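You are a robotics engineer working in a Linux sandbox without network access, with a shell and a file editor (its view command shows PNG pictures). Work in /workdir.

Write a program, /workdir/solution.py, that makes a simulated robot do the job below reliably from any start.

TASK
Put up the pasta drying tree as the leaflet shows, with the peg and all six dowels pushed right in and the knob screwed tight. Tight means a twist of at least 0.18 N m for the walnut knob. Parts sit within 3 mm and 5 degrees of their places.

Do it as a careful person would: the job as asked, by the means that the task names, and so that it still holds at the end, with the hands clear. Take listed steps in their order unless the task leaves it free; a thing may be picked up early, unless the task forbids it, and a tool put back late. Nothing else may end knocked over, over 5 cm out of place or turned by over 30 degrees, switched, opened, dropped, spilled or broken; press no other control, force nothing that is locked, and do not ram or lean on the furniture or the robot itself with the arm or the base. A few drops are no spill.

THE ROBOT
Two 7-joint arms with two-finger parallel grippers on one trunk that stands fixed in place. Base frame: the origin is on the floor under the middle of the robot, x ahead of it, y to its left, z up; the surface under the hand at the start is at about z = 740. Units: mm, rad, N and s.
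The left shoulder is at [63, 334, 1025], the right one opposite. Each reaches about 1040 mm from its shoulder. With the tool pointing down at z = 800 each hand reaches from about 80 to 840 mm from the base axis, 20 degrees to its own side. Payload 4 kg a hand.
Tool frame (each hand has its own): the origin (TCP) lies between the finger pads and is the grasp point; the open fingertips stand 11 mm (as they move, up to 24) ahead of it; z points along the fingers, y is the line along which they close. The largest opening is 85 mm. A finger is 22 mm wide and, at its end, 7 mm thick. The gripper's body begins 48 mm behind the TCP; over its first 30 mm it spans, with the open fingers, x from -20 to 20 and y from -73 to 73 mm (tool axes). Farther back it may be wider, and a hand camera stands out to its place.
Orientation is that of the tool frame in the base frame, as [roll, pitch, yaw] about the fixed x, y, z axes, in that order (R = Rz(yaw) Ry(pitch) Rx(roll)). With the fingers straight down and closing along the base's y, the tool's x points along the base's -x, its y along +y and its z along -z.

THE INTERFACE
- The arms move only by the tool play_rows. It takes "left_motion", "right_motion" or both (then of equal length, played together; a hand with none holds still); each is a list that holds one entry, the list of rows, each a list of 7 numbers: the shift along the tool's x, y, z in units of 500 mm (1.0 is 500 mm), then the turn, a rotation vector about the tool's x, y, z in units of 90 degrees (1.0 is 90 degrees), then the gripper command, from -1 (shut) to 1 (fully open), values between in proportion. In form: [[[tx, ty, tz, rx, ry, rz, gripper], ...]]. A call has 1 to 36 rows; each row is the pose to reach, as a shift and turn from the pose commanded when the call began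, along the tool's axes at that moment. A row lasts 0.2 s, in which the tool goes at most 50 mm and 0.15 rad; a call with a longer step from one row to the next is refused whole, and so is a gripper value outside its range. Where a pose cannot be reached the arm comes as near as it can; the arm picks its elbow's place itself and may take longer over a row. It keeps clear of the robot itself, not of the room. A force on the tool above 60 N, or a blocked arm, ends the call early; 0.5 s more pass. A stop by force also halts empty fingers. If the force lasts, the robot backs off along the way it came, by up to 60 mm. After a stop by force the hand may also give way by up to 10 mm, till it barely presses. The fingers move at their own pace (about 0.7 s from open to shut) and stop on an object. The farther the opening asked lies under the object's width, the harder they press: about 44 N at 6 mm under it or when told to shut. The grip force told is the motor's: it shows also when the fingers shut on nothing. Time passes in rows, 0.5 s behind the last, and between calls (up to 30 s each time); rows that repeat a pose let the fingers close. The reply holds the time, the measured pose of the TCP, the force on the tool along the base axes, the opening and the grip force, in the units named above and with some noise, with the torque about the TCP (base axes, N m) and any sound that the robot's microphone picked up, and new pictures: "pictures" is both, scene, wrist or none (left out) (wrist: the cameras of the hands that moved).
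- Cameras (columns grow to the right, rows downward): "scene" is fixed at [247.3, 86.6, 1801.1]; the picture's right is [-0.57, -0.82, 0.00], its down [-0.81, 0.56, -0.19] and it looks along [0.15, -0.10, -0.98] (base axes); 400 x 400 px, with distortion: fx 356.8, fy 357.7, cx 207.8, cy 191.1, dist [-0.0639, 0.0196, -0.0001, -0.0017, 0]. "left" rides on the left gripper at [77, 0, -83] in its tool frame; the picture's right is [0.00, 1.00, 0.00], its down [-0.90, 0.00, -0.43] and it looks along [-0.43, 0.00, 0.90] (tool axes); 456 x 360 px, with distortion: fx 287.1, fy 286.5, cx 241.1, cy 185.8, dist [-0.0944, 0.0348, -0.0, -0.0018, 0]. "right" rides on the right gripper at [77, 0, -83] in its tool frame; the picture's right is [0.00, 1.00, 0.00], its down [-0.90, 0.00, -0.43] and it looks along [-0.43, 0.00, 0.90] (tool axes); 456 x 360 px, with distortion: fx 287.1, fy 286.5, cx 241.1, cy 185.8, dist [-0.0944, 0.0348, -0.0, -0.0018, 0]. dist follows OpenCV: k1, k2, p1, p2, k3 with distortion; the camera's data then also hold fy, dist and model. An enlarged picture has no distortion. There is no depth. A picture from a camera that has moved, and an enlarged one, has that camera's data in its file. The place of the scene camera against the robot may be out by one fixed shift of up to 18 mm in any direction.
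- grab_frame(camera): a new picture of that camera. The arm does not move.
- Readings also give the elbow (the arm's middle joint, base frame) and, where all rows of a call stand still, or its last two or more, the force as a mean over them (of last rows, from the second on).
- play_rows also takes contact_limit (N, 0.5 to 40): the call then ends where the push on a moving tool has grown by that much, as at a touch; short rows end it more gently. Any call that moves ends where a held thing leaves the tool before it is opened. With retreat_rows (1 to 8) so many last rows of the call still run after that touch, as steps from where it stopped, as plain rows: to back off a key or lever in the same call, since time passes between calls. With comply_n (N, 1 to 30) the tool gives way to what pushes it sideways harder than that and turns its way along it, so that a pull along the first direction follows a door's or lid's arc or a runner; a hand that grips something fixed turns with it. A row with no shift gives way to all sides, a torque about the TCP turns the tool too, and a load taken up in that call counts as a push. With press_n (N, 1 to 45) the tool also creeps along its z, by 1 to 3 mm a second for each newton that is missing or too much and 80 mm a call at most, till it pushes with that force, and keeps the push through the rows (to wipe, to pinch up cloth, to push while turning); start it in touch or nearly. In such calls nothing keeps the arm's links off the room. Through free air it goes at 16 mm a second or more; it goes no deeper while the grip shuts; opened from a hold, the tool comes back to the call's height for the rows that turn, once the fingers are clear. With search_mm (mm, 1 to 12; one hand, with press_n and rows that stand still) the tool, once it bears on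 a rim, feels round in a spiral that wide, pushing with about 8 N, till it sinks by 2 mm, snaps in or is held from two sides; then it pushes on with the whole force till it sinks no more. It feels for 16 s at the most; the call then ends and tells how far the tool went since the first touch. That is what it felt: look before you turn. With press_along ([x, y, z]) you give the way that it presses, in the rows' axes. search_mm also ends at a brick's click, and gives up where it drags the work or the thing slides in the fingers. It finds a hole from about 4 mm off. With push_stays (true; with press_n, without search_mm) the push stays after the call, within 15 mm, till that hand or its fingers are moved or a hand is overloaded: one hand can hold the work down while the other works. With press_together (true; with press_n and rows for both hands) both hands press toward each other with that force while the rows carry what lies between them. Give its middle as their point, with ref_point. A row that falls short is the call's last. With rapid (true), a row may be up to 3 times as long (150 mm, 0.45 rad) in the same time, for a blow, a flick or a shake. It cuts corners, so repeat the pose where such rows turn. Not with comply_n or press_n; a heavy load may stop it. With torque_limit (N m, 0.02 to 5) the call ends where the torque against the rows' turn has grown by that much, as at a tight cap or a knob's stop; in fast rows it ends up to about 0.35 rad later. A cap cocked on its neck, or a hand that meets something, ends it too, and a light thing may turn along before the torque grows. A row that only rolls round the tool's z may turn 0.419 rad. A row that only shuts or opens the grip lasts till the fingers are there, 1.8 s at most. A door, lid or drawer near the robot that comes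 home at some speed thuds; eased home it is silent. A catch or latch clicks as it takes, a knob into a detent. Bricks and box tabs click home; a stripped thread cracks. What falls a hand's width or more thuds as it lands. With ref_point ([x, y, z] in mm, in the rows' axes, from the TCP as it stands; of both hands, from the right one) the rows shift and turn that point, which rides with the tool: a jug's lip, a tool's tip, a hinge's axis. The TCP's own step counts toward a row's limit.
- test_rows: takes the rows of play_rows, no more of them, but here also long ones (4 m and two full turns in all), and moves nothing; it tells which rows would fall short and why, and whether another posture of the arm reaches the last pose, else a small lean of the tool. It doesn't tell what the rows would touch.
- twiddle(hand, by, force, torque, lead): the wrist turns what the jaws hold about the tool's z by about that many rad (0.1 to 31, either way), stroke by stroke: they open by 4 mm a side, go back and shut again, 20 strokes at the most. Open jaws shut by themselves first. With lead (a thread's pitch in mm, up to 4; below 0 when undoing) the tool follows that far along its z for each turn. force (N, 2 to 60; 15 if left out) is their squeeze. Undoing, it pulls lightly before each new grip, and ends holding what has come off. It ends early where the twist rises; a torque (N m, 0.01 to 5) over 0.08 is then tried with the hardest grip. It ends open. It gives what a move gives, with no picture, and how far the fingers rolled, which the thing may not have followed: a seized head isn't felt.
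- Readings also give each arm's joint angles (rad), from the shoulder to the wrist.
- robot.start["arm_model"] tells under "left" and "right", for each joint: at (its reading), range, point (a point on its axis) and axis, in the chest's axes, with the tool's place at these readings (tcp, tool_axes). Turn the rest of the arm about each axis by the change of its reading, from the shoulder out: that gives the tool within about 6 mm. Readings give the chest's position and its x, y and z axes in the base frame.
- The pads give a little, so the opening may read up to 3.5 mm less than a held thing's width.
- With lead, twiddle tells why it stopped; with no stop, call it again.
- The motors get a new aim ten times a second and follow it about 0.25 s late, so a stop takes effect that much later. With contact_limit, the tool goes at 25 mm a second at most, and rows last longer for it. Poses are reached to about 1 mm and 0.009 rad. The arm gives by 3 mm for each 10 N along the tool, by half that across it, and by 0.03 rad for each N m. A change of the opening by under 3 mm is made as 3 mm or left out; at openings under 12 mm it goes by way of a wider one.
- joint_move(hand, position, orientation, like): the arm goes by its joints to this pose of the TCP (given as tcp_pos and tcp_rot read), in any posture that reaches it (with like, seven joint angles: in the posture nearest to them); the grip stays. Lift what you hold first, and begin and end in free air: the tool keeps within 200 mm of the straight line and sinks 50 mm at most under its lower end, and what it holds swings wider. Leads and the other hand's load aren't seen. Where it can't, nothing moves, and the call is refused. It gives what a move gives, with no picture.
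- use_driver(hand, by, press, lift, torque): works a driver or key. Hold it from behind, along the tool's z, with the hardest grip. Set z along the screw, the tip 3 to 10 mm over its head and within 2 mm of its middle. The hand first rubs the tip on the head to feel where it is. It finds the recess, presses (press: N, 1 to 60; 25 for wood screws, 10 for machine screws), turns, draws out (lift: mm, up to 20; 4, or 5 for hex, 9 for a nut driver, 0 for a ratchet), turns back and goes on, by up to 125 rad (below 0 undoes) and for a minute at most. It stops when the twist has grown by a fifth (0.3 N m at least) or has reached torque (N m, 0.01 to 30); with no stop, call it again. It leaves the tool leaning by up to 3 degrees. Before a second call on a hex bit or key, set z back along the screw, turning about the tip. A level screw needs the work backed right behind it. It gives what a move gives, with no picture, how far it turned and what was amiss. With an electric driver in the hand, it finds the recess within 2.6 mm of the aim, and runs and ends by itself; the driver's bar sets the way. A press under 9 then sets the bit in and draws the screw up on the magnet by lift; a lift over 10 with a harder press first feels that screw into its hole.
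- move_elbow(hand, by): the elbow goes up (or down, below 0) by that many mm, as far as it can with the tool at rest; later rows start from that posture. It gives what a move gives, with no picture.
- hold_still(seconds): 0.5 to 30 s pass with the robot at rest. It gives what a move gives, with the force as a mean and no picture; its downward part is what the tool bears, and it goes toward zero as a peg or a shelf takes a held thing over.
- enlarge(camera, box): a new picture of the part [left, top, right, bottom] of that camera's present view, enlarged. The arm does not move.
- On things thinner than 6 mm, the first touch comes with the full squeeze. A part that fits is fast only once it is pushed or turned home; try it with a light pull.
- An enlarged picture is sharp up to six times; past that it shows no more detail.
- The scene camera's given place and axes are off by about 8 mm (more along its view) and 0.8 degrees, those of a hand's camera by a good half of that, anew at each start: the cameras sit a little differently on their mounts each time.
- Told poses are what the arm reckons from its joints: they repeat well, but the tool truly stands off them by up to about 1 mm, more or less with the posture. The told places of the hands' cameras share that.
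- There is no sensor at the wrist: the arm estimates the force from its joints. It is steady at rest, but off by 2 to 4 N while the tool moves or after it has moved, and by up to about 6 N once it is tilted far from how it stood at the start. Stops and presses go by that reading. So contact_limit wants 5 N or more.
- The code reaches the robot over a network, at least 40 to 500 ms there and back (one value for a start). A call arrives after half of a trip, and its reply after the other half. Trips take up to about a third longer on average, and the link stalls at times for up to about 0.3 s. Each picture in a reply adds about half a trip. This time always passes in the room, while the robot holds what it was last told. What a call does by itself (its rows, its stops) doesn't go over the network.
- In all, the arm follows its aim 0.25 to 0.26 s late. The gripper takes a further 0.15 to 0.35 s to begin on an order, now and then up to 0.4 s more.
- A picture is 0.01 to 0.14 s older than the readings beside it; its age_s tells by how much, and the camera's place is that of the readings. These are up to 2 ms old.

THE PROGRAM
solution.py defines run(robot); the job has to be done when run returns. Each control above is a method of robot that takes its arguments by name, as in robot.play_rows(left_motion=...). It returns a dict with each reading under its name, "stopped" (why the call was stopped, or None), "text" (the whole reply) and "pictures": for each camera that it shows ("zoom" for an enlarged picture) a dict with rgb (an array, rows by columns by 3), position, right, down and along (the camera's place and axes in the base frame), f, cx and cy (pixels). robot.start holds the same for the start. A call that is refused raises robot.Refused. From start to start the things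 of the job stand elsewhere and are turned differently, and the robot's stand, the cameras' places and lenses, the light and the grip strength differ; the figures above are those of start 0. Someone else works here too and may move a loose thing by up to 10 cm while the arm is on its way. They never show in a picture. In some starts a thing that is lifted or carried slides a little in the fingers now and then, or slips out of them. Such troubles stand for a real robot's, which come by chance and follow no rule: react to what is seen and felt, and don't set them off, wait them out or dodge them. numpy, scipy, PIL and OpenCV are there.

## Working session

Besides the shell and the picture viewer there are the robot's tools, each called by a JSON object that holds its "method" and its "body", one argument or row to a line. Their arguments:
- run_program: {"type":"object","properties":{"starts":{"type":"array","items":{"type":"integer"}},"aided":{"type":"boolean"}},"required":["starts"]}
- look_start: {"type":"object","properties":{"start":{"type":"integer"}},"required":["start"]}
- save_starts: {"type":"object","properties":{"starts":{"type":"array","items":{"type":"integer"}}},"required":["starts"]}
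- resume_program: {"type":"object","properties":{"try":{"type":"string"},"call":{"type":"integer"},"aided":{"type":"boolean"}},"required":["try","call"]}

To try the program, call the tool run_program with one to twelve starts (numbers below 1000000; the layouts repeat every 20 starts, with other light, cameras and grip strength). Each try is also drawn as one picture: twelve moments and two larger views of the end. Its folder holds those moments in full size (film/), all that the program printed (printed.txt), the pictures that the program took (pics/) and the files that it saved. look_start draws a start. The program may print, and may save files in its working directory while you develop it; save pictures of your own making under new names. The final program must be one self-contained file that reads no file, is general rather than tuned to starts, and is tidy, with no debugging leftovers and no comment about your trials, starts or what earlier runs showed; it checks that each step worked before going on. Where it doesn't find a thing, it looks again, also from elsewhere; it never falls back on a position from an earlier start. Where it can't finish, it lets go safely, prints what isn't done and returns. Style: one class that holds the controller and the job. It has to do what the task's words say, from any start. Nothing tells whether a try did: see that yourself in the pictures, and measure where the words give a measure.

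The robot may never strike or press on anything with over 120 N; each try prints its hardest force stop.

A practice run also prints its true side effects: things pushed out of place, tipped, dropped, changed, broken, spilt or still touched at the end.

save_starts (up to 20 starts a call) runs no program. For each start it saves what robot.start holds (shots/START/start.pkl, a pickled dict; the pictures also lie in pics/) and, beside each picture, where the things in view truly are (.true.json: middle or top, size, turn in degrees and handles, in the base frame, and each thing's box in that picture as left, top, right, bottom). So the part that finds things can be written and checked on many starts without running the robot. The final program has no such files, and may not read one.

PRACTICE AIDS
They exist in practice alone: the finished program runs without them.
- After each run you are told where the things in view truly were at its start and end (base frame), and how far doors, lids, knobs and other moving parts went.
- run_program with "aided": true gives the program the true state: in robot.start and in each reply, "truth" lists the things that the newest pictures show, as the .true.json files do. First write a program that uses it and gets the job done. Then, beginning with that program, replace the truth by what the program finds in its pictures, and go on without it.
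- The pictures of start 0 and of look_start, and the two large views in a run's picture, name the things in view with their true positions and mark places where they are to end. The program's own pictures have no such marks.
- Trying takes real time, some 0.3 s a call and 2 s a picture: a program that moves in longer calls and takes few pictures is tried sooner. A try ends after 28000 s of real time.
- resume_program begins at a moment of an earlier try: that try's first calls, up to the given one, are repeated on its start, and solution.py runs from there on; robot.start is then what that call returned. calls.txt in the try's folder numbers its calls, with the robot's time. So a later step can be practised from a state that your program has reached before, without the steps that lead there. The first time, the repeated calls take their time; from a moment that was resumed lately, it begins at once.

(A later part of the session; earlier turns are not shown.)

```bash
cd /workdir && sed -n 1,520p solution.py
```

```text
"""Puts up the pasta drying tree: post, peg, head, knob and six dowels, in the leaflet's order.

Poses are 4 x 4 matrices in the base frame; lengths are in mm. Parts are found by colour and then
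measured by fitting the edges of their models to enlarged pictures of the hand cameras.
"""
from itertools import islice, product
from types import SimpleNamespace as Record

import cv2
import numpy as np
from scipy.optimize import least_squares
from scipy.spatial import cKDTree
from scipy.spatial.distance import cdist
from scipy.spatial.transform import Rotation

# ---------------------------------------------------------------- poses

EYE = np.eye(4)
UP = np.array([0.0, 0.0, 1.0])
COMPASS = np.array([[1, 0, 0], [0, 1, 0], [-1, 0, 0], [0, -1, 0]])
norm = np.linalg.norm
inv = np.linalg.inv


def rotation(vector):
    return cv2.Rodrigues(np.asarray(vector, float))[0]


def rotvec(matrix):
    return Rotation.from_matrix(matrix[:3, :3]).as_rotvec()


def frame(origin=(0, 0, 0), axes=EYE):
    pose = np.eye(4)
    pose[:3, :3], pose[:3, 3] = axes[:3, :3], origin
    return pose


def shift(x=0.0, y=0.0, z=0.0):
    return frame((x, y, z))


def turn(axis, degrees):
    return frame(axes=rotation(np.eye(3)["xyz".index(axis)] * np.radians(degrees)))


def twist(six):
    return frame(six[:3], rotation(six[3:6]))


def moved(pose, points):
    return np.asarray(points, float) @ pose[:3, :3].T + pose[:3, 3]


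def facing(heading, tilt=0.0):
    """Tool axes: fingers down, leaning towards the heading by tilt, with the camera behind them."""
    return turn("z", heading) @ turn("y", 180 - tilt)


def bearing(vector):
    return np.degrees(np.arctan2(vector[1], vector[0]))


def wrapped(degrees, period=360):
    return (degrees + period / 2) % period - period / 2


def gap(a, b):
    """Distance (mm) and angle (degrees) between two poses."""
    return norm(a[:3, 3] - b[:3, 3]), np.degrees(norm(rotvec(inv(a) @ b)))


def between(a, b, share):
    return frame(a[:3, 3] + share * (b[:3, 3] - a[:3, 3]), a[:3, :3] @ rotation(share * rotvec(inv(a) @ b)))


# ---------------------------------------------------------------- shapes


def solid(sides, profile, at=EYE, hole=False, rings=None):
    """A prism (or, with no sides, a turned body) along z. The profile lists (z, radius to the surface);
    rings are the profile's corners that show as sharp edges."""
    z, r = np.array(profile, float).T
    return Record(sides=sides, z=z, r=r, at=at, back=inv(at), hole=hole,
                  rings=range(len(z)) if rings is None else rings)


def block(low, high, at=EYE):
    low, high = np.array(low, float), np.array(high, float)
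    return solid(4, [(-1, 1), (1, 1)], at @ frame((low + high) / 2, np.diag((high - low) / 2)))


def placed(shape, pose):
    return [solid(s.sides, np.c_[s.z, s.r], pose @ s.at, s.hole, s.rings) for s in shape]


ACROSS = turn("y", 90)
FOOT = [solid(0, [(0, 80), (23.9, 80), (25.8, 78.1)], rings=[1]),
        solid(0, [(25.8, 27), (27.2, 27)], rings=[]),
        solid(6, [(25.8, 15.5), (66, 15.5)], rings=[1]),
        solid(6, [(26, 11.25), (64, 11.25), (66, 13.25), (67, 13.25)], hole=True, rings=[1, 2]),
        solid(4, [(-17, 4.8), (-15.5, 4.8), (-14, 3.4), (14, 3.4), (15.5, 4.8), (17, 4.8)],
              shift(z=47) @ ACROSS, hole=True, rings=[1, 4])]
POST = [solid(6, [(0, 9.5), (1.5, 11), (189.4, 11), (190, 10.4)]),
        solid(6, [(190, 7), (214, 7), (215.5, 5.5)]),
        solid(0, [(215.5, 2.8), (228, 2.8)], rings=[]),
        solid(4, [(-12, 4.5), (-11, 4.5), (-10.2, 3.7), (10.2, 3.7), (11, 4.5), (12, 4.5)],
              shift(z=21) @ ACROSS, hole=True, rings=[1, 2, 3, 4])]
PEG = [solid(4, [(-22, 6.8), (-20.8, 8), (-0.5, 8), (0, 7.5)], rings=[0, 1, 2]),
       solid(4, [(0, 3.25), (38.7, 3.25), (40, 1.95)], rings=[1, 2])]
HEAD = [solid(6, [(0, 27.8), (1.2, 29), (24.8, 29), (26, 27.8)]),
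        solid(6, [(-1, 8.75), (0, 8.75), (1.5, 7.25), (24.5, 7.25), (26, 8.75), (27, 8.75)],
              hole=True, rings=[1, 2, 3, 4])]
HEAD += [solid(0, [(11, 5.1), (27.8, 5.1), (29, 6.35), (30, 6.35)], shift(z=13) @ turn("z", 60 * k) @ ACROSS,
               hole=True, rings=[1, 2]) for k in range(6)]
KNOB = [solid(0, [(0, 11.6), (4, 11.6), (8.9, 14.95), (23, 14.95), (26.5, 13.6), (29, 10.2)], rings=[0]),
        solid(0, [(-1, 3), (0, 3), (12, 3)], hole=True, rings=[1])]
DOWEL = [solid(0, [(-75, 4), (-74, 5), (74, 5), (75, 4)], rings=[])]
REST = [block((-56, -105, 0), (56, 105, 4))] + [block((x, -105, 4), (x + 12, 105, 21)) for x in (-56, 44)]


def within(body, points, skin):
    local = moved(body.back, points)
    if body.sides:
        angle = np.arange(body.sides // 2) * 2 * np.pi / body.sides
        radius = np.abs(local[..., :2] @ np.array([np.cos(angle), np.sin(angle)])).max(-1)
    else:
        radius = np.hypot(local[..., 0], local[..., 1])
    z = local[..., 2]
    return (z > body.z[0] + skin) & (z < body.z[-1] - skin) & (radius < np.interp(z, body.z, body.r) - skin)


def inside(shape, points):
    found = np.any([within(s, points, 0.06) for s in shape if not s.hole], 0)
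    for body in shape:
        if body.hole and found.any():
            found[found] = ~within(body, points[found], -0.02)
    return found


def corners(body, count=96):
    """The body's rings of corners, as an array (rings, corners, 3)."""
    n = body.sides or count
    angle = (np.arange(n) + 0.5) * 2 * np.pi / n
    ring = np.c_[np.cos(angle), np.sin(angle), 0 * angle] / np.cos(np.pi / n) ** (1 if body.sides else 0.5)
    return moved(body.at, ring * body.r[:, None, None] + UP * body.z[:, None, None])


def extent(shape):
    return np.vstack([corners(s, 16).reshape(-1, 3) for s in shape if not s.hole])


def spaced(starts, ends, step):
    """Evenly spaced points on a set of segments, with their directions."""
    length = norm(ends - starts, axis=1)
    total = np.cumsum(length)
    along = np.arange(step / 2, total[-1], step)
    k = np.searchsorted(total, along)
    direction = (ends - starts)[k] / length[k, None]
    return ends[k] - direction * (total[k] - along)[:, None], direction


def outline(shape, camera, step):
    """Points and directions on all edges of a placed shape that the camera could see."""
    starts, ends = [], []
    for body in shape:
        rings = corners(body)
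        loops = [rings[k] for k in body.rings]
        if body.sides and not body.hole:
            starts.append(rings[:-1].reshape(-1, 3))
            ends.append(rings[1:].reshape(-1, 3))
        elif not body.hole:
            points = rings.reshape(-1, 3)
            local = moved(inv(camera), points)
            flat = 1000 * local[:, :2] / np.maximum(local[:, 2:], 5)
            loops.append(points[cv2.convexHull(flat.astype(np.float32), returnPoints=False)[:, 0]])
        starts += loops
        ends += [np.roll(loop, 1, 0) for loop in loops]
    return spaced(np.vstack(starts), np.vstack(ends), step)


def surface(shape, step=7.0):
    """A cloud of points on the outside of a placed shape."""
    cloud = []
    for body in shape:
        if not body.hole:
            rings = corners(body, 48)
            rings = np.concatenate([0 * rings[:1] + rings[0].mean(0), rings, 0 * rings[:1] + rings[-1].mean(0)])
            for a, b in zip(rings[:-1], rings[1:]):
                for share in np.linspace(0, 1, int(norm(b - a, axis=1).max() / step) + 2):
                    loop = a + share * (b - a)
                    cloud.append(spaced(loop, np.roll(loop, 1, 0), step)[0])
    return np.vstack(cloud)


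# ---------------------------------------------------------------- the robot's own shape

SIDE = {"left": 1, "right": -1}
JOINT_SIGNS = {"left": np.array([-1, 1, 1, 1, 1, 1, 1]), "right": np.array([1, 1, -1, 1, -1, 1, -1])}
JOINT_RANGE = np.array([3.054, 2.199, 3.054, 2.53, 3.054, 2.042, 3.054])
UPPER_ARM, FOREARM, HAND = 420.8, 314.3, 309.5


def shoulder(hand):
    return np.array([60.0, 335.0 * SIDE[hand], 1025.0])


def forward(hand, joints):
    """The tool's pose, the elbow and the wrist at these joint angles."""
    angle, axes, points = joints * JOINT_SIGNS[hand], np.eye(3), [shoulder(hand)]
    for k, length in enumerate((UPPER_ARM, FOREARM, HAND)):
        axes = axes @ rotation((0, 0, angle[2 * k])) @ rotation((0, angle[2 * k + 1], 0))
        points.append(points[-1] + length * axes[:, 2])
    return frame(points[3], axes @ rotation((0, 0, angle[6] + np.pi))), points[1], points[2]


def inverse(hand, pose, swivel):
    """The joint angles that give a tool pose with the elbow swung outwards by swivel degrees, with the wrist
    bent either way, and the elbow's place."""
    span = pose[:3, 3] - HAND * pose[:3, 2] - shoulder(hand)
    reach = norm(span)
    if not 250 < reach < UPPER_ARM + FOREARM - 4:
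        return []
    line = span / reach
    along = (UPPER_ARM ** 2 - FOREARM ** 2 + reach ** 2) / (2 * reach)
    rise = rotation(-line * SIDE[hand] * np.radians(swivel)) @ (UP - line * line[2])
    elbow = along * line + np.sqrt(UPPER_ARM ** 2 - along ** 2) * rise / norm(rise)
    angles, axes = [], np.eye(3)
    for link in (elbow, span - elbow, pose[:3, 2]):
        x, y, z = axes.T @ link
        angles += [np.arctan2(y, x), np.arctan2(np.hypot(x, y), z)]
        axes = axes @ rotation((0, 0, angles[-2])) @ rotation((0, angles[-1], 0))
    joints = np.r_[angles, np.radians(bearing(-axes.T @ pose[:3, 0]))] * JOINT_SIGNS[hand]
    flipped = wrapped(joints * [1, 1, 1, 1, 1, -1, 1] + [0, 0, 0, 0, np.pi, 0, np.pi], 2 * np.pi)
    return [(option, shoulder(hand) + elbow) for option in (joints, flipped)]


def stages(hand, start, goal, swing=180):
    """Splits a move of the joints into stages, in each of which the tool keeps near a straight line and within
    swing degrees of an even turn."""
    track = [forward(hand, joints)[0] for joints in np.linspace(start, goal, 15)]
    off = np.max([gap(pose, between(track[0], track[-1], k / 14)) for k, pose in enumerate(track)], 0)
    if off[0] < 170 and off[1] <= swing:
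        return [goal]
    return stages(hand, start, (start + goal) / 2, swing) + stages(hand, (start + goal) / 2, goal, swing)


def fingertip(opening):
    """How far the fingertips stand ahead of the TCP."""
    return np.sqrt(57.15 ** 2 - (opening / 2 - 5.1) ** 2) - 32.0


def fingers(opening):
    """Blocks round the fingers and their links, in the tool frame."""
    y, tip = opening / 2, fingertip(opening)
    lean = np.degrees(np.arcsin((y - 5.1) / 57.15))
    one = [block((-11.8, y, tip - 39), (11.8, y + 8.5, tip + 0.8)),
           block((-14.5, y + 2, tip - 56), (14.5, y + 15, tip - 16)),
           block((-14.5, y + 8, tip - 62), (14.5, y + 34, tip - 40)),
           block((-20.5, -7, -60), (20.5, 7, 7), shift(0, y + 7.6, tip - 44) @ turn("x", -lean)),
           block((-14.5, y + 20, -75), (14.5, 56 + y / 2, tip - 45))]
    return one + placed(one, turn("z", 180))


def hand_balls(opening):
    """Balls (x, y, z, radius) round the hand, in the tool frame."""
    y, tip = opening / 2, fingertip(opening)
    half = [(x, y + 4, tip - z, 5.5) for x in (-6, 6) for z in (5.5, 14)]
    half += [(x, y + 7.5, tip - z, 8) for x in (-6, 6) for z in (23, 34)]
    half += [(x, y + 8, tip - 46, 10) for x in (-11, 11)]
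    half += [(0, y + 21, tip - 53, 15), (0, 42 + y / 4, -56, 19), (0, 20, -68, 22), (60, 25, -145, 27)]
    middle = [(0, 0, z, 42) for z in range(-115, -290, -32)]
    middle += [(-40, 0, -88, 21), (-40, 0, -108, 21), (85, 0, -95, 24), (55, 0, -112, 15)]
    return np.vstack([half, np.array(half) * [1, -1, 1, 1], middle])


def ball_chain(a, b, radius):
    count = int(norm(np.subtract(b, a)) / radius) + 2
    return np.c_[np.linspace(a, b, count), np.full(count, float(radius))]


# ---------------------------------------------------------------- pictures

WIDTH, HEIGHT = 456, 360
RAY_STEPS = np.r_[0.0, 0.3 * 1.25 ** np.arange(20), np.arange(26, 190, 5)]


def pixels(view, points):
    local = moved(inv(view.camera), points)
    return local[..., :2] / np.maximum(local[..., 2:], 5) * view.f + view.centre


def on_level(view, uv, z):
    """Where the rays through these pixels meet the level z."""
    flat = (np.asarray(uv, float) - view.centre) / view.f
    rays = np.concatenate([flat, np.ones_like(flat[..., :1])], -1) @ view.camera[:3, :3].T
    return view.camera[:3, 3] + rays * (z - view.camera[2, 3]) / np.minimum(rays[..., 2:], -0.05)


def silhouette(view, shape):
    mask = np.zeros((HEIGHT, WIDTH), np.uint8)
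    for body in shape:
        if not body.hole:
            uv = np.clip(pixels(view, corners(body, 24).reshape(-1, 3)), -5000, 5000)
            cv2.fillConvexPoly(mask, cv2.convexHull(uv.round().astype(np.int32)), 1)
    return mask


def drawn(view, shape):
    """The mask of a placed shape in a picture, but for what the fingers hide."""
    return (silhouette(view, shape) > 0) & ~view.blind


def grown(mask, size):
    return cv2.dilate(mask.astype(np.uint8), cv2.getStructuringElement(cv2.MORPH_ELLIPSE, (size, size))) > 0


def tones(rgb):
    """Redness, yellowness and lightness of each pixel, on a log scale."""
    log = np.log(cv2.GaussianBlur(rgb.astype(np.float32), (0, 0), 1.0) + 6)
    return np.dstack([log[..., 0] - log[..., 1], log[..., 1] - log[..., 2], log[..., 1]])


def material(view, name, strictness=0):
    """The mask of a material in a picture, told by its colour against that of the table."""
    red, yellow, light = np.moveaxis(view.tones, 2, 0)
    if name == "walnut":
        mask = (red > 0.07 + 0.025 * strictness) & (yellow < 0.6 * red) & (light < 0.4)
    elif name == "marble":
        mask = (light > 0.42 + 0.1 * strictness) & (red < 0.13) & (yellow < 0.17)
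    elif name == "table":
        mask = (abs(red) < 0.07) & (abs(yellow) < 0.09) & (light < 0.42)
    else:
        mask = (red > 0.11) & (yellow > 0.17) & (yellow > 0.6 * red)
        if name == "beech":
            mask &= light - 3 * red > -0.6 + 0.17 * strictness
    return mask & ~view.blind


def blobs(view, mask, level):
    """The patches of a mask, with their holes filled, measured as if they lay at this level."""
    mask = cv2.morphologyEx(mask.astype(np.uint8), cv2.MORPH_OPEN, np.ones((2, 2), np.uint8), anchor=(0, 0))
    mask = cv2.morphologyEx(mask, cv2.MORPH_CLOSE, np.ones((3, 3), np.uint8))
    rim = grown(np.pad(view.blind[1:-1, 1:-1], 1, constant_values=True), 5)
    found = []
    for contour in cv2.findContours(mask, cv2.RETR_EXTERNAL, cv2.CHAIN_APPROX_NONE)[0]:
        if len(contour) >= 16:
            uv = contour[:, 0]
            edge = on_level(view, uv, level)[:, :2].astype(np.float32)
            m = cv2.moments(edge)
            if m["m00"] > 120:
                size = cv2.minAreaRect(edge)[1]
                patch = cv2.drawContours(np.zeros_like(mask), [contour], 0, 1, -1) > 0
                found.append(Record(middle=np.array([m["m10"] / m["m00"], m["m01"] / m["m00"], level]),
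                                    heading=np.degrees(np.arctan2(2 * m["mu11"], m["mu20"] - m["mu02"]) / 2),
                                    length=max(size), width=min(size), uv=uv, edge=edge, patch=patch,
                                    whole=not rim[uv[:, 1], uv[:, 0]].any()))
    return found


def strands(view, mask, level):
    """The patches of a mask, where those of dowels that touch or cross are told apart."""
    found = []
    for blob in blobs(view, mask, level):
        if blob.width < 16 or not 130 < blob.length < 400:
            found.append(blob)
            continue
        first, last = np.nonzero(np.triu(abs(cdist(blob.edge, blob.edge) - 150) < 9))
        lines = np.linspace(blob.uv[first], blob.uv[last], 40).round().astype(int)
        radius = 5 * view.f / moved(inv(view.camera), blob.middle)[2]
        depth = np.minimum(cv2.distanceTransform((mask & blob.patch).astype(np.uint8), cv2.DIST_L2, 5), radius)
        while len(first):
            values = depth[lines[..., 1], lines[..., 0]] / radius
            best = values.mean(0).argmax()
            if values[:, best].mean() < 0.55:
                break
            patch = cv2.line(np.zeros(mask.shape, np.uint8), *lines[[1, -2], best].tolist(), 1, round(2 * radius))
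            found += blobs(view, patch, level)
            depth[patch > 0] = 0
    return found


def lumps(view, mask, level):
    """The patches of a mask, and the pieces of those that show a round part with another beside it."""
    found = []
    for blob in blobs(view, mask, level):
        found.append(blob)
        _, radius, _, centre = cv2.minMaxLoc(cv2.distanceTransform(blob.patch.astype(np.uint8), cv2.DIST_L2, 5))
        core = cv2.circle(np.zeros(mask.shape, np.uint8), centre, round(1.2 * radius), 1, -1) > 0
        beside = [piece for piece in blobs(view, blob.patch & ~core, level) if piece.patch.sum() > 0.6 * radius ** 2]
        if beside and radius > 13 * view.f / moved(inv(view.camera), blob.middle)[2]:
            found += beside + blobs(view, blob.patch & core, level)
    return found


def disc(view, mask, level, radius):
    """The middle of the disc at this level that the mask fills best, with the least of it round about."""
    x, y = np.mgrid[150:900:4, -600:600:4]
    uv = pixels(view, np.dstack([x, y, 0 * x + level])).astype(np.float32)
    plan = cv2.remap(mask.astype(np.float32), uv[..., 0], uv[..., 1], cv2.INTER_NEAREST)
    out = 4 * np.hypot(*np.mgrid[-30:31, -30:31]) - radius
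    best = cv2.filter2D(plan, -1, (out < 0) - 1.5 * ((out > 4) & (out < 36))).argmax()
    return np.array([x.flat[best], y.flat[best], level])


def edge_peaks(view, uv, normals, reach):
    """Offsets along the normals, and strengths (0 to 1), of the colour edges near these pixels."""
    offsets = np.arange(-reach - 2, reach + 2.01, 0.5)
    tangents = normals[:, ::-1] * [1, -1]
    grid = (uv[:, None, None] + normals[:, None, None] * offsets[:, None, None]
            + tangents[:, None, None] * np.array([-2, 0, 2])[:, None]).reshape(len(uv), -1, 2).astype(np.float32)
    colours = cv2.remap(view.smooth, grid[..., 0], grid[..., 1], cv2.INTER_CUBIC, borderMode=cv2.BORDER_REPLICATE)
    colours = colours.reshape(len(uv), len(offsets), 3, 3).mean(2)
    slope = norm(colours[:, 2:] - colours[:, :-2], axis=2)
    before, here, after = slope[:, :-2], slope[:, 1:-1], slope[:, 2:]
    strength = np.where((here > before) & (here >= after), here, 0)
    place = offsets[2:-2] + 0.25 * (before - after) / np.minimum(before - 2 * here + after, -1e-6)
    best = np.argsort(-strength, 1)[:, :3 + int(reach / 5)]
    strength = np.take_along_axis(strength, best, 1)
    return np.take_along_axis(place, best, 1), strength ** 2 / (strength ** 2 + 16)


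def seen_edges(view, shape, others):
    """The visible edge points of a placed shape, their pixels and their normals in the picture."""
    eye = view.camera[:3, 3]
    depth = norm(extent(shape) - eye, axis=1).mean()
    points, directions = outline(shape, view.camera, 4 * depth / view.f)
    uv = pixels(view, points)
    keep = ((uv > 5) & (uv < [WIDTH - 6, HEIGHT - 6])).all(1)
    for blocker in [shape, view.fingers, *others]:
        rays = (eye - points[keep]) / norm(eye - points[keep], axis=1)[:, None]
        keep[keep] = ~inside(blocker, points[keep, None] + rays[:, None] * RAY_STEPS[:, None]).any(1)
    tangents = pixels(view, points[keep] + 0.1 * directions[keep]) - uv[keep]
    return points[keep], uv[keep], tangents[:, ::-1] * [1, -1] / (norm(tangents, axis=1)[:, None] + 1e-9)


def fit(shape, views, start, spread, pivot, others=()):
    """Refines the pose of a shape from its edges. spread gives the doubt in the start pose, as shifts and
    turns in the frame pivot. The score is the share of the model's visible edges that the pictures confirm;
    it is low too if they fail to confirm the few edges that fix the shape along its axis."""
    spread, x = np.array(spread, float), np.zeros(6)
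    draws = np.random.default_rng(0).normal(size=(400, 6)) * np.linspace(0, 1.3, 400)[:, None]

    def change(x):
        return pivot @ twist(x * spread) @ inv(pivot)

    def matches(delta, blur):
        error = offset - (delta @ slopes.T)[..., None]
        return strength * np.exp(-0.5 * (error / blur) ** 2)

    def settle(delta, blurs):
        for blur in blurs:
            weights = matches(delta, blur)
            rows, best = np.arange(len(weights)), weights.argmax(1)
            weighted = slopes.T * weights[rows, best] / (8 * blur ** 2)
            delta = np.linalg.solve(weighted @ slopes + np.eye(6), weighted @ offset[rows, best] - x)
        return delta

    for stage in range(3):
        slopes, samples = [], []
        for view in views:
            points, uv, normals = seen_edges(view, placed(shape, change(x) @ start), others)
            if len(points):
                nudged = [pixels(view, moved(change(x + 1e-3 * d) @ inv(change(x)), points)) for d in np.eye(6)]
                slopes.append(1e3 * ((np.array(nudged) - uv) * normals).sum(2).T)
                samples.append((view, uv, normals))
        if sum(map(len, slopes)) < 20:
            return Record(pose=start, score=0.0, support=-1e3)
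        slopes = np.vstack(slopes)
        reach = np.clip(2.5 * np.percentile(norm(slopes, axis=1), 80), 5, 60) if stage == 0 else 5
        offset, strength = (np.vstack(a) for a in zip(*[edge_peaks(*s, reach) for s in samples]))
        if stage == 0:
            order = np.argsort(-matches(draws, reach / 8).max(2).sum(1))[:6]
            tries = [settle(d, np.geomspace(max(reach / 6, 1.5), 1, 14)) for d in draws[order]]
            delta = max(tries, key=lambda d: matches(d, 1.0).max(1).sum() - 2 * d @ d)
        else:
            delta = settle(np.zeros(6), np.geomspace(2.0 / stage, 0.7, 10))
        x = x + delta
    agreement = matches(delta, 0.8).max(1)
    endwise = (slopes[:, :3] / spread[:3] @ pivot[:3, :3].T @ start[:3, 2]) ** 2
    score = min(agreement.mean(), 0.15 + (agreement @ endwise + 1) / (endwise.sum() + 1))
    return Record(pose=change(x) @ start, score=score, support=(score - 0.4) * len(agreement))


def centroid(mask):
    m = cv2.moments(mask.astype(np.uint8))
    return np.array([m["m10"], m["m01"]]) / max(m["m00"], 1)


def guesses(view, blob, part, lies, floor):
    """The ways that a part could lie on a floor to make this patch, with their overlaps, the best first."""
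    found, middle = [], centroid(blob.patch)
    for lie in lies:
        level = floor + moved(lie, part.middle)[2]
        spot = on_level(view, middle, level)
        for heading in part.headings:
            pose = shift(*spot[:2], floor) @ turn("z", blob.heading + heading) @ lie
            pose = frame(spot - on_level(view, centroid(drawn(view, placed(part.shape, pose))), level)) @ pose
            mask = drawn(view, placed(part.shape, pose))
            found.append(Record(pose=pose, overlap=(mask & blob.patch).sum() / (mask | blob.patch).sum()))
    return sorted(found, key=lambda guess: -guess.overlap)


# ---------------------------------------------------------------- the parts

TABLE = 740.0
FLIP = turn("x", 180)
SIXTHS = [turn("z", 60 * k) for k in range(6)]
HALVES = SIXTHS[::3]
SLIDES = [shift(z=z) for z in (0, -5, 5, -10, 10, -15, 15)]


def grip(at, heading, tilt, width, beyond, toll=0):
    """The tool's pose on a part, with the fingertips standing `beyond` past the origin of `at`.
    A grip with a toll is taken only where the others are awkward."""
    return Record(pose=at @ facing(heading, tilt) @ shift(z=beyond - fingertip(width)), width=width, toll=toll)


def prod(point, heading, tilt, opening):
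    """The tool's pose that sets the foremost edge of the leaning fingertips on a point."""
```

```bash
cd /workdir && sed -n 520,900p solution.py
```

```text
    """The tool's pose that sets the foremost edge of the leaning fingertips on a point."""
    return grip(frame(point), heading, tilt, opening, 0).pose @ shift(x=11 * np.sign(tilt))


def part(shape, colour, middle, length, width, lies, headings, grips=(), spare=(), lead=EYE, depth=0.0, twins=(EYE,),
         doubles=(EYE,)):
    """length and width bound its patch in a picture. lies are the pitches and rolls at which it comes to rest:
    the first is the usual one, the others follow a fall; headings are those worth trying. grips suit its joint,
    spare ones only move it. lead is the frame of the end that goes in first, and depth how far it goes in.
    twins are turns that leave it as it is, and doubles are moves that change its picture but little."""
    cloud = surface(shape, 5.0)
    skin = cloud[np.unique((cloud // 14).astype(int), axis=0, return_index=True)[1]]
    lies = [turn("y", pitch) @ turn("z", roll) @ shift(z=-middle) for pitch, roll in lies]
    return Record(shape=shape, colour=colour, middle=np.array([0, 0, middle]), length=length, width=width,
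                  lies=[shift(z=-moved(lie, extent(shape))[:, 2].min()) @ lie for lie in lies], headings=headings,
                  grips=grips, spare=[*grips, *spare], lead=lead, depth=depth, twins=twins, doubles=doubles,
                  cloud=cKDTree(cloud), skin=skin)


SIDEWAYS = inv(ACROSS)
EITHER_WAY, ANY_WAY = (0, 180), range(0, 360, 25)
PARTS = {
    "foot": part(FOOT, "marble", 26, (145, 195), (135, 185), [(0, 0)], [0],
                 [grip(s @ shift(z=44), 90, 0, 31, 0) for s in SIXTHS]),
    "post": part(POST, "beech", 114, (185, 260), (16, 45), [(90, 0), (82, 0), (98, 0)], EITHER_WAY,
                 [grip(s @ shift(z=95) @ SIDEWAYS, 0, tilt, 25.4, 2.4, toll)
                  for s in SIXTHS for tilt, toll in ((-45, 0), (-33, 2), (-54, 4), (-20, 4))],
                 [grip(s @ shift(z=z) @ SIDEWAYS, heading, tilt, 25.4, 4, abs(z - 105) / 20)
                  for s in SIXTHS for z in (105, 55, 155) for heading in EITHER_WAY for tilt in (0, -25)], FLIP, 40,
                 doubles=[end @ slide @ s for end in (EYE, shift(z=190) @ FLIP)
                          for slide in SLIDES for s in SIXTHS[:3]]),
    "peg": part(PEG, "walnut", 9, (40, 85), (12, 36), [(90, 0), (65, 0), (115, 0)], EITHER_WAY,
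                [grip(SIDEWAYS @ shift(-11, 0, -1), 0, 30, 16, 0)],
                [grip(SIDEWAYS @ shift(x=x), heading, tilt, width, beyond, toll)
                 for x, width, toll in ((-9, 16, 0), (28, 6.5, 4)) for heading in EITHER_WAY
                 for tilt, beyond in ((0, 5), (-25, 1.5), (25, 1.5))], shift(z=40), 40),
    "head": part(HEAD, "walnut", 13, (58, 100), (50, 85), [(0, 0), (90, 0), (22, 0), (22, 20), (22, 40)], ANY_WAY,
                 [grip(shift(z=6), 90, 0, 58, 0)],
                 [grip(shift(z=13), 90, -30, 58, 3.5, 1),
                  *(grip(shift(z=13), 0, tilt, 67, 3.5, 3) for tilt in (-90, -45, 0, 45, 90))],
                 FLIP, 25.5, [s @ flip for s in SIXTHS for flip in (EYE, shift(z=26) @ FLIP)],
                 [turn("z", angle) for angle in (0, 15, 30, 45)]),
    "knob": part(KNOB, "walnut", 14, (25, 55), (22, 42), [(0, 0), (90, 0), (135, 0), (180, 0)], ANY_WAY,
                 [grip(shift(z=6), 0, 0, 30, 0)],
                 [grip(shift(z=15), 0, tilt, 30, 5.5, 1) for tilt in range(-165, 181, 15)], FLIP, 12, SIXTHS),
    "dowel": part(DOWEL, "beech", 0, (130, 175), (5, 19), [(90, 0), (82, 0), (98, 0)], [0],
                  [grip(SIDEWAYS @ shift(x=-x), 180, -tilt, 10, beyond, toll)
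                   for x, tilt, beyond, toll in ((19, 40, 8.5, 0), (21, 35, 8.5, 0), (21, 28, -1, 5))],
                  [grip(SIDEWAYS @ shift(x=x), 0, tilt, 10, beyond, abs(x) / 30)
                   for x in (0, -35, 35, -66, 66) for tilt, beyond in ((0, 3.5), (-14, 1.5), (-28, -1), (-42, -3))],
                  shift(z=75), 19, [EYE, FLIP], SLIDES),
    "rest": part(REST, "wood", 10, (190, 245), (105, 185), [(0, 0)], [90]),
}


# ---------------------------------------------------------------- the job

OTHER = {"left": "right", "right": "left"}
PARK = {"left": shift(290, 420, 1130) @ facing(120), "right": shift(290, -440, 1130) @ facing(-120)}
LOOKOUTS = {hand: [shift(x, y, 1110) @ facing(heading, tilt) for x, y, heading, tilt in places] for hand, places in {
    "left": [(480, 330, 90, -14), (540, 230, 180, -28), (390, 250, 180, -14), (500, 180, 90, -14),
             (520, 420, 90, -14), (480, -20, 90, -14), (470, 330, 0, -12)],
    "right": [(390, -170, 180, -14), (540, -170, 180, -28), (450, -60, 0, -12), (560, -330, -90, -14),
              (400, -360, 180, -14), (500, -20, -90, -14), (450, -320, 0, -12)]}.items()}
EXITS = [(0, 0, 0), (50, 0, 0), (120, 0, 0), (0, 130, 0), (200, 0, 0), (80, 150, 0), (300, 0, 0), (150, 0, 0.2),
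         (150, 0, -0.3)]
TRUNK = ball_chain((-30, 0, 600), (-30, 0, 1100), 150)
STACK = ["foot", "post", "peg", "head", "knob"]
DOWELS = [f"dowel {k}" for k in range(1, 7)]
ON_TABLE = [3, 3, 0.7, 0.004, 0.004, 0.1]
IN_FINGERS = np.array([2.5, 0.6, 2.5, 0.008, 0.06, 0.008])
TREE_SPOT, PEG_HEADING, DOWEL_SIDE = np.array([470.0, -10.0]), 115.0, 105.0
ABOVE_DOWELS = grip(shift(z=19.3), 90, 0, 58, 0)
KNOB_TWIST, HARD_PUSH = 0.27, 45
GOOD_FIT, SURE_FIT = 0.4, 0.58
LOST_TOUCH = "left the tool"


def family(name):
    return name.split()[0]


def kind(name):
    return PARTS[family(name)]


class DryingTree:
    """The controller and the job. A step that goes wrong raises RuntimeError, and is then tried anew."""

    def __init__(self, robot):
        self.robot, self.reading = robot, robot.start
        self.lens, self.mount, self.table_tone = {}, {}, {}
        for hand in SIDE:
            picture = robot.start["pictures"][hand]
            axes = Rotation.from_matrix(np.c_[picture["right"], picture["down"], picture["along"]]).as_matrix()
            self.mount[hand] = inv(self.tool(hand)) @ frame(picture["position"], axes)
            self.lens[hand] = picture["f"], np.array([picture["cx"], picture["cy"]])
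        self.asked = {hand: 85.0 for hand in SIDE}
        self.load = {hand: None for hand in SIDE}
        self.where, self.doubts = {}, {}
        self.tree = []
        self.backdrop = cKDTree([[2000.0, 0, 0]])
        self.way_out = {}
        self.pending, self.peg_joint, self.checked = None, None, False
        self.upset = set()
        self.balks, self.snags = [], []

    # ------------------------------------------------------------ readings and plain moves

    def tool(self, hand):
        axes = Rotation.from_euler("xyz", self.reading[f"{hand}_tcp_rot"]).as_matrix()
        return frame(self.reading[f"{hand}_tcp_pos"], axes)

    def joints(self, hand):
        return np.array(self.reading[f"{hand}_joint angles"])

    def opening(self, hand):
        return self.reading[f"{hand}_opening"]

    def force(self, hand):
        return np.array(self.reading[f"{hand}_wrist_force"])

    def order(self, control, **arguments):
        """Makes a call, keeps track of what the hands carry, and tells why the call stopped early, if it did."""
        self.reading = getattr(self.robot, control)(**arguments)
        stopped = self.reading["stopped"] or ""
        for hand, load in self.load.items():
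            if load:
                self.where[load.name] = self.tool(hand) @ load.pose
                if LOST_TOUCH in stopped or abs(self.opening(hand) - load.width) > 4.5:
                    self.check_load(hand)
        return stopped

    def check_load(self, hand):
        """Lets the fingers settle, and makes sure that they still hold their part as before."""
        load, self.load[hand] = self.load[hand], None
        self.order("hold_still", seconds=1.5)
        if self.opening(hand) < 2.5:
            self.upset.add(family(load.name))
            del self.where[load.name]
            raise RuntimeError(f"the {load.name} has left the fingers")
        self.load[hand], before, load.width = load, load.width, self.opening(hand)
        if abs(load.width - before) > 4.5:
            raise RuntimeError(f"the {load.name} has slid in the fingers")

    def motion(self, hand, rows):
        """A hand's argument for rows of shifts (mm) and turns (rad) in its tool's axes."""
        command = min(self.asked[hand] / 42.5 - 1, 1)
        rows = np.c_[np.array(rows) / ([500] * 3 + [np.pi / 2] * 3), [command] * len(rows)]
        return {f"{hand}_motion": [rows.tolist()]}

    def play(self, hand, rows, **options):
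        return self.order("play_rows", **self.motion(hand, rows), **options)

    def glide(self, hand, pose, step=25.0, **options):
        """Goes straight to a pose."""
        change = inv(self.tool(hand)) @ pose
        row = np.r_[change[:3, 3], rotvec(change)]
        count = min(35, int(max(norm(row[:3]) / step, norm(row[3:]) / 0.1)) + 1)
        stopped = self.play(hand, np.minimum(np.arange(1, count + 2) / count, 1)[:, None] * row, **options)
        return self.glide(hand, pose, step, **options) if LOST_TOUCH in stopped else stopped

    def set_fingers(self, hand, opening):
        self.asked[hand] = opening
        self.play(hand, np.zeros((2, 6)))

    # ------------------------------------------------------------ planned moves

    def wall(self):
        """How far to the left the arm may go."""
        return max(590, self.where["rest"][1, 3] + 300 if "rest" in self.where else 0)

    def posture(self, hand, pose, near=None):
        """The most comfortable joint angles for a pose, with their cost; None if it is out of reach."""
        found = []
        for swivel in range(-15, 80, 10):
            for joints, elbow in inverse(hand, pose, swivel):
                strain = np.clip(0.5 - (JOINT_RANGE - abs(joints)), 0, None)
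                if strain.max() < 0.42:
                    cost = (((swivel - 25) / 60) ** 2 + 8 * strain @ strain + 5 * max(0.7 - abs(joints[3]), 0)
                            + 3 * max(0.4 - abs(joints[5]), 0) + max(elbow[1] + 100 - self.wall(), 0) / 10
                            + 1.5 * max(abs(joints[4]) - 1.5, 0))
                    cost += 0 if near is None else 0.5 * ((joints - near) ** 2).sum()
                    found.append(Record(joints=joints, cost=cost))
        return min(found, key=lambda p: p.cost, default=None)

    def arm_balls(self, hand, joints, opening, tool=None):
        reckoned, elbow, wrist = forward(hand, joints)
        tool, balls = reckoned if tool is None else tool, hand_balls(opening)
        balls[:, :3] = moved(tool, balls[:, :3])
        balls = [balls, ball_chain((shoulder(hand) + elbow) / 2, elbow, 58), ball_chain(elbow, wrist, 52)]
        if self.load[hand]:
            skin = moved(tool @ self.load[hand].pose, kind(self.load[hand].name).skin)
            balls.append(np.c_[skin, np.zeros(len(skin))])
        return np.vstack(balls)

    def room(self, hand, bodies, skip=()):
        """The clearance of each of these sets of balls from all that is known, up to 60 mm."""
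        balls = np.vstack(bodies)
        points, radii = balls[:, :3], balls[:, 3]
        gaps = np.min([points[:, 2] - TABLE, self.wall() - points[:, 1], 1000 - points[:, 0]], 0)
        clouds = [(EYE, self.backdrop)]
        carried = self.load[hand].name if self.load[hand] else None
        clouds += [(pose, kind(name).cloud) for name, pose in self.where.items() if name not in (carried, *skip)]
        for pose, cloud in clouds:
            gaps = np.minimum(gaps, cloud.query(moved(inv(pose), points), distance_upper_bound=120)[0])
        other = OTHER[hand]
        near = np.vstack([TRUNK, self.arm_balls(other, self.joints(other), self.opening(other), self.tool(other))])
        gaps = np.minimum(gaps, (cdist(points, near[:, :3]) - near[:, 3]).min(1)) - radii
        return np.minimum(np.minimum.reduceat(gaps, np.cumsum([0] + [len(b) for b in bodies[:-1]])), 60)

    def burden(self, hand, poses, opening, skip=()):
        """How awkward these poses are for an arm; infinite if one is out of reach or touches something."""
        first = self.posture(hand, poses[0])
        postures = [first] + [first and self.posture(hand, pose, first.joints) for pose in poses[1:]]
        if None in postures:
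            return np.inf
        room = self.room(hand, [self.arm_balls(hand, p.joints, opening) for p in postures], skip)
        return np.inf if room.min() < 0.5 else np.mean([p.cost for p in postures]) + 3 / room.min()

    def slack(self, hand, postures):
        """By how much a path through these joint angles keeps its distance; the ends may be closer, but the
        last must be free."""
        bodies, error = [], self.tool(hand)[:3, 3] - forward(hand, postures[0])[0][:3, 3]
        for a, b in zip(postures[:-1], postures[1:]):
            leg = np.linspace(a, b, int(abs(b - a).max() / 0.07) + 6)
            tools = [frame(e) @ forward(hand, joints)[0] for joints, e in zip(leg, np.linspace(error, 0, len(leg)))]
            heights, error = np.array(tools)[:, 2, 3], 0 * error
            if heights.min() < heights[[0, -1]].min() - 40:
                return -np.inf
            bodies += [self.arm_balls(hand, joints, self.opening(hand), tool) for joints, tool in zip(leg, tools)]
        room = self.room(hand, bodies)
        track = np.array([body[0, :3] for body in bodies])
        from_ends = [room[k] - 3 + 0.12 * norm(track - track[k], axis=1) for k in (0, -1)]
        return (room - np.min([*from_ends, 0 * room + 22], 0)).min() if room[-1] > -2 else -np.inf

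    def routes(self, hand, pose):
        """Free ways to a pose, as lists of stops with their joint angles, the plainest first."""
        start, goal, spare = self.tool(hand), self.posture(hand, pose), []
        exits = [[[shift(*inwards * (shoulder(hand) - end[:3, 3])[:2], up) @ end @ shift(z=-back)] * (up + back > 0)
                  for up, back, inwards in EXITS] for end in (start, pose)]
        for end, ways in zip((start, pose), exits) if len(self.tree) > 3 else ():
            aside = turn("z", bearing(end[:3, 3] - self.middle("foot")))[:3, 0]
            ways += [[frame(far * aside + up * UP) @ end] for far, up in ((90, 20), (170, 40))]
        routes = [exits[0][a] + exits[1][b] + [pose] for a, b in sorted(np.ndindex(*map(len, exits)), key=sum)]
        lifted = [route for route in routes if len(route) == 3]
        routes += [[a, between(a, b, 0.5), b, c] for a, b, c in lifted] + [[a, PARK[hand], b, c] for a, b, c in lifted]
        upright = frame(start[:3, 3] + 30 * UP) @ facing(bearing(-start[:3, 0]))
        routes += [[upright, *last, pose] for last in exits[1]]
        for route in routes if goal else []:
            postures = [self.posture(hand, stop, goal.joints if gap(stop, pose)[1] < 1 else self.joints(hand))
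                        for stop in route[:-1]] + [goal]
            if None not in postures and all(abs(p.joints[3]) > 0.62 for p in postures[:-1]):
                postures = [self.joints(hand)] + [p.joints for p in postures]
                stops = [(stop if joints is b else forward(hand, joints)[0], joints)
                         for a, b, stop in zip(postures, postures[1:], route) for joints in stages(hand, a, b)]
                slack = self.slack(hand, postures)
                if slack >= 0 and len(stops) == len(route):
                    yield stops
                elif slack > -14:
                    spare.append((len(stops) - min(slack, 0), stops))
        if goal and min(start[2, 3], pose[2, 3]) > 1090 and not self.load[hand]:
            yield [(pose, goal.joints)]
        yield from (stops for _, stops in sorted(spare, key=lambda option: option[0]))

    def jump(self, hand, pose, joints, splits=2):
        """Moves by the joints, in shorter stages if need be; tells whether the arm agreed to."""
        try:
            stopped = self.order("joint_move", hand=hand, position=pose[:3, 3].tolist(), like=joints.tolist(),
                                 orientation=Rotation.from_matrix(pose[:3, :3]).as_euler("xyz").tolist())
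        except self.robot.Refused:
            halfway = (self.joints(hand) + joints) / 2
            return (splits > 0 and self.slack(hand, [self.joints(hand), joints]) > -8
                    and self.jump(hand, forward(hand, halfway)[0], halfway, splits - 1)
                    and self.jump(hand, pose, joints, splits - 1))
        if stopped and LOST_TOUCH not in stopped:
            self.rise(hand)
            raise RuntimeError(f"the {hand} hand was stopped on its way: {stopped}")
        return not stopped

    def advance(self, hand, pose, joints):
        """Goes on to a route's next stop. A loaded arm keeps its tool level of its own accord, and so keeps to
        the planned path only in short stages."""
        halts = stages(hand, self.joints(hand), joints, 5)[:-1] if self.load[hand] else []
        return all(self.jump(hand, forward(hand, halt)[0], halt) for halt in halts) and self.jump(hand, pose, joints)

    def travel(self, hand, pose):
        """Goes to a pose by the joints, over whatever is in the way."""
        for _ in range(4):
            start = self.tool(hand)
            if max(gap(start, pose)) < 2:
                return
            for route in islice(self.routes(hand, pose), 12):
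                if all(self.advance(hand, *stop) for stop in route):
                    return
                if max(gap(start, self.tool(hand))) > 2:
                    break
            else:
                break
        if self.load[hand]:
            self.balks.append((hand, self.load[hand].origin @ inv(self.load[hand].pose)))
        raise RuntimeError(f"the {hand} hand finds no free way")

    def rise(self, hand):
        """Goes straight up as far as it can, unless the tree overhangs the hand."""
        here, lower = self.tool(hand), set(self.where) - set(self.tree[3:])
        for lift in np.array([1110, 1050, 990]) - here[2, 3]:
            way = [shift(z=z) @ here for z in np.linspace(lift, 0, 12, endpoint=False)]
            if lift > 10 and self.burden(hand, way, self.opening(hand), lower) < np.inf:
                self.glide(hand, way[0])
                break

    def park(self, hand):
        self.travel(hand, PARK[hand])

    # ------------------------------------------------------------ seeing

    def look(self, hand, points=None):
        """A picture of a hand's camera, enlarged on these points."""
        self.order("hold_still", seconds=0.5)
        tool, size = self.tool(hand), np.array([WIDTH, HEIGHT])
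        view = Record(hand=hand, tool=tool, camera=tool @ self.mount[hand], f=self.lens[hand][0],
                      centre=self.lens[hand][1], fingers=placed(fingers(self.opening(hand)), tool))
        box = np.r_[0, 0, size]
        if points is not None:
            uv = np.clip(pixels(view, points), 0, size)
            span = np.clip(((np.ptp(uv, axis=0) + 24) / size).max(), 0.2, 1) * size
            corner = np.clip((uv.min(0) + uv.max(0) - span) / 2, 0, size - span)
            box = np.r_[corner, corner + span]
        picture = self.robot.enlarge(camera=hand, box=box.round().astype(int).tolist())["pictures"]["zoom"]
        rgb = np.zeros((HEIGHT, WIDTH, 3), np.float32)
        rgb[:picture["rgb"].shape[0], :picture["rgb"].shape[1]] = picture["rgb"][:HEIGHT, :WIDTH]
        view.f, view.centre = picture["f"], np.array([picture["cx"], picture["cy"]])
        view.smooth, view.tones = cv2.GaussianBlur(rgb, (0, 0), 0.7), tones(rgb)
        view.blind = grown(silhouette(view, view.fingers), 11)
        if hand not in self.table_tone:
            ground = on_level(view, np.dstack(np.meshgrid(range(WIDTH), range(HEIGHT))), TABLE)
            self.table_tone[hand] = np.median(view.tones[~view.blind & (abs(ground[..., 0] - 500) < 140)], 0)
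        view.tones -= self.table_tone[hand]
        return view

    def body(self, name):
        return placed(kind(name).shape, self.where[name])

    def surroundings(self, name, view):
        """What may hide a part in a view."""
        other = OTHER[view.hand]
        near = [n for n, pose in self.where.items()
                if n not in (name, "rest") and (n in self.tree or any(x and x.name == n for x in self.load.values()))]
        return [self.body(n) for n in near] + [placed(fingers(self.opening(other)), self.tool(other))]

    def refit(self, name, view, spread, pivot, starts=None, earlier=(), least=GOOD_FIT):
        """Measures a part anew, near where it is thought to be; tells how well it fitted, 0 if it was not there."""
        found = max((fit(kind(name).shape, [view, *earlier], start, spread, pivot, self.surroundings(name, view))
                     for start in starts or [self.where[name]]), key=lambda result: result.support)
        if found.score < least:
            return 0
        self.where[name] = found.pose
        return found.score

    def middle(self, name):
        return moved(self.where[name], kind(name).middle)

    def sightings(self, view, name):
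        """The patches of a picture that look like a loose part, each with its likely poses."""
        part, found, fallen = kind(name), [], self.fallen(name)
        patches = strands if fallen and part is kind("dowel") else lumps if part.colour == "walnut" else blobs
        rest = material(view, "wood") & (part is kind("dowel") or fallen)
        ground = material(view, "table") | material(view, "marble") | view.blind | rest
        tree = silhouette(view, [s for n in self.tree[1:] if name != "foot" for s in self.body(n)])
        for strictness in (0, 1, -1):
            for blob in patches(view, material(view, part.colour, strictness), TABLE + 16):
                if (blob.whole and blob.middle[0] > 180 and part.length[0] < blob.length < part.length[1]
                        and part.width[0] * (0.5 if fallen else 1) < blob.width < part.width[1]
                        and self.backdrop.query(np.linspace(blob.middle, view.camera[:3, 3], 40))[0].min() > 20
                        and tree[blob.patch].mean() < 0.3
                        and all((blob.patch & other.patch).sum() < 0.4 * blob.patch.sum() for other in found)):
                    around = grown(blob.patch, 15) & ~grown(blob.patch, 7)
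                    blob.guesses = guesses(view, blob, part, part.lies if fallen else part.lies[:1],
                                           TABLE + 16 * (rest[around].mean() > 0.15))
                    if ground[around].mean() > 0.6 and blob.guesses[0].overlap > 0.5:
```

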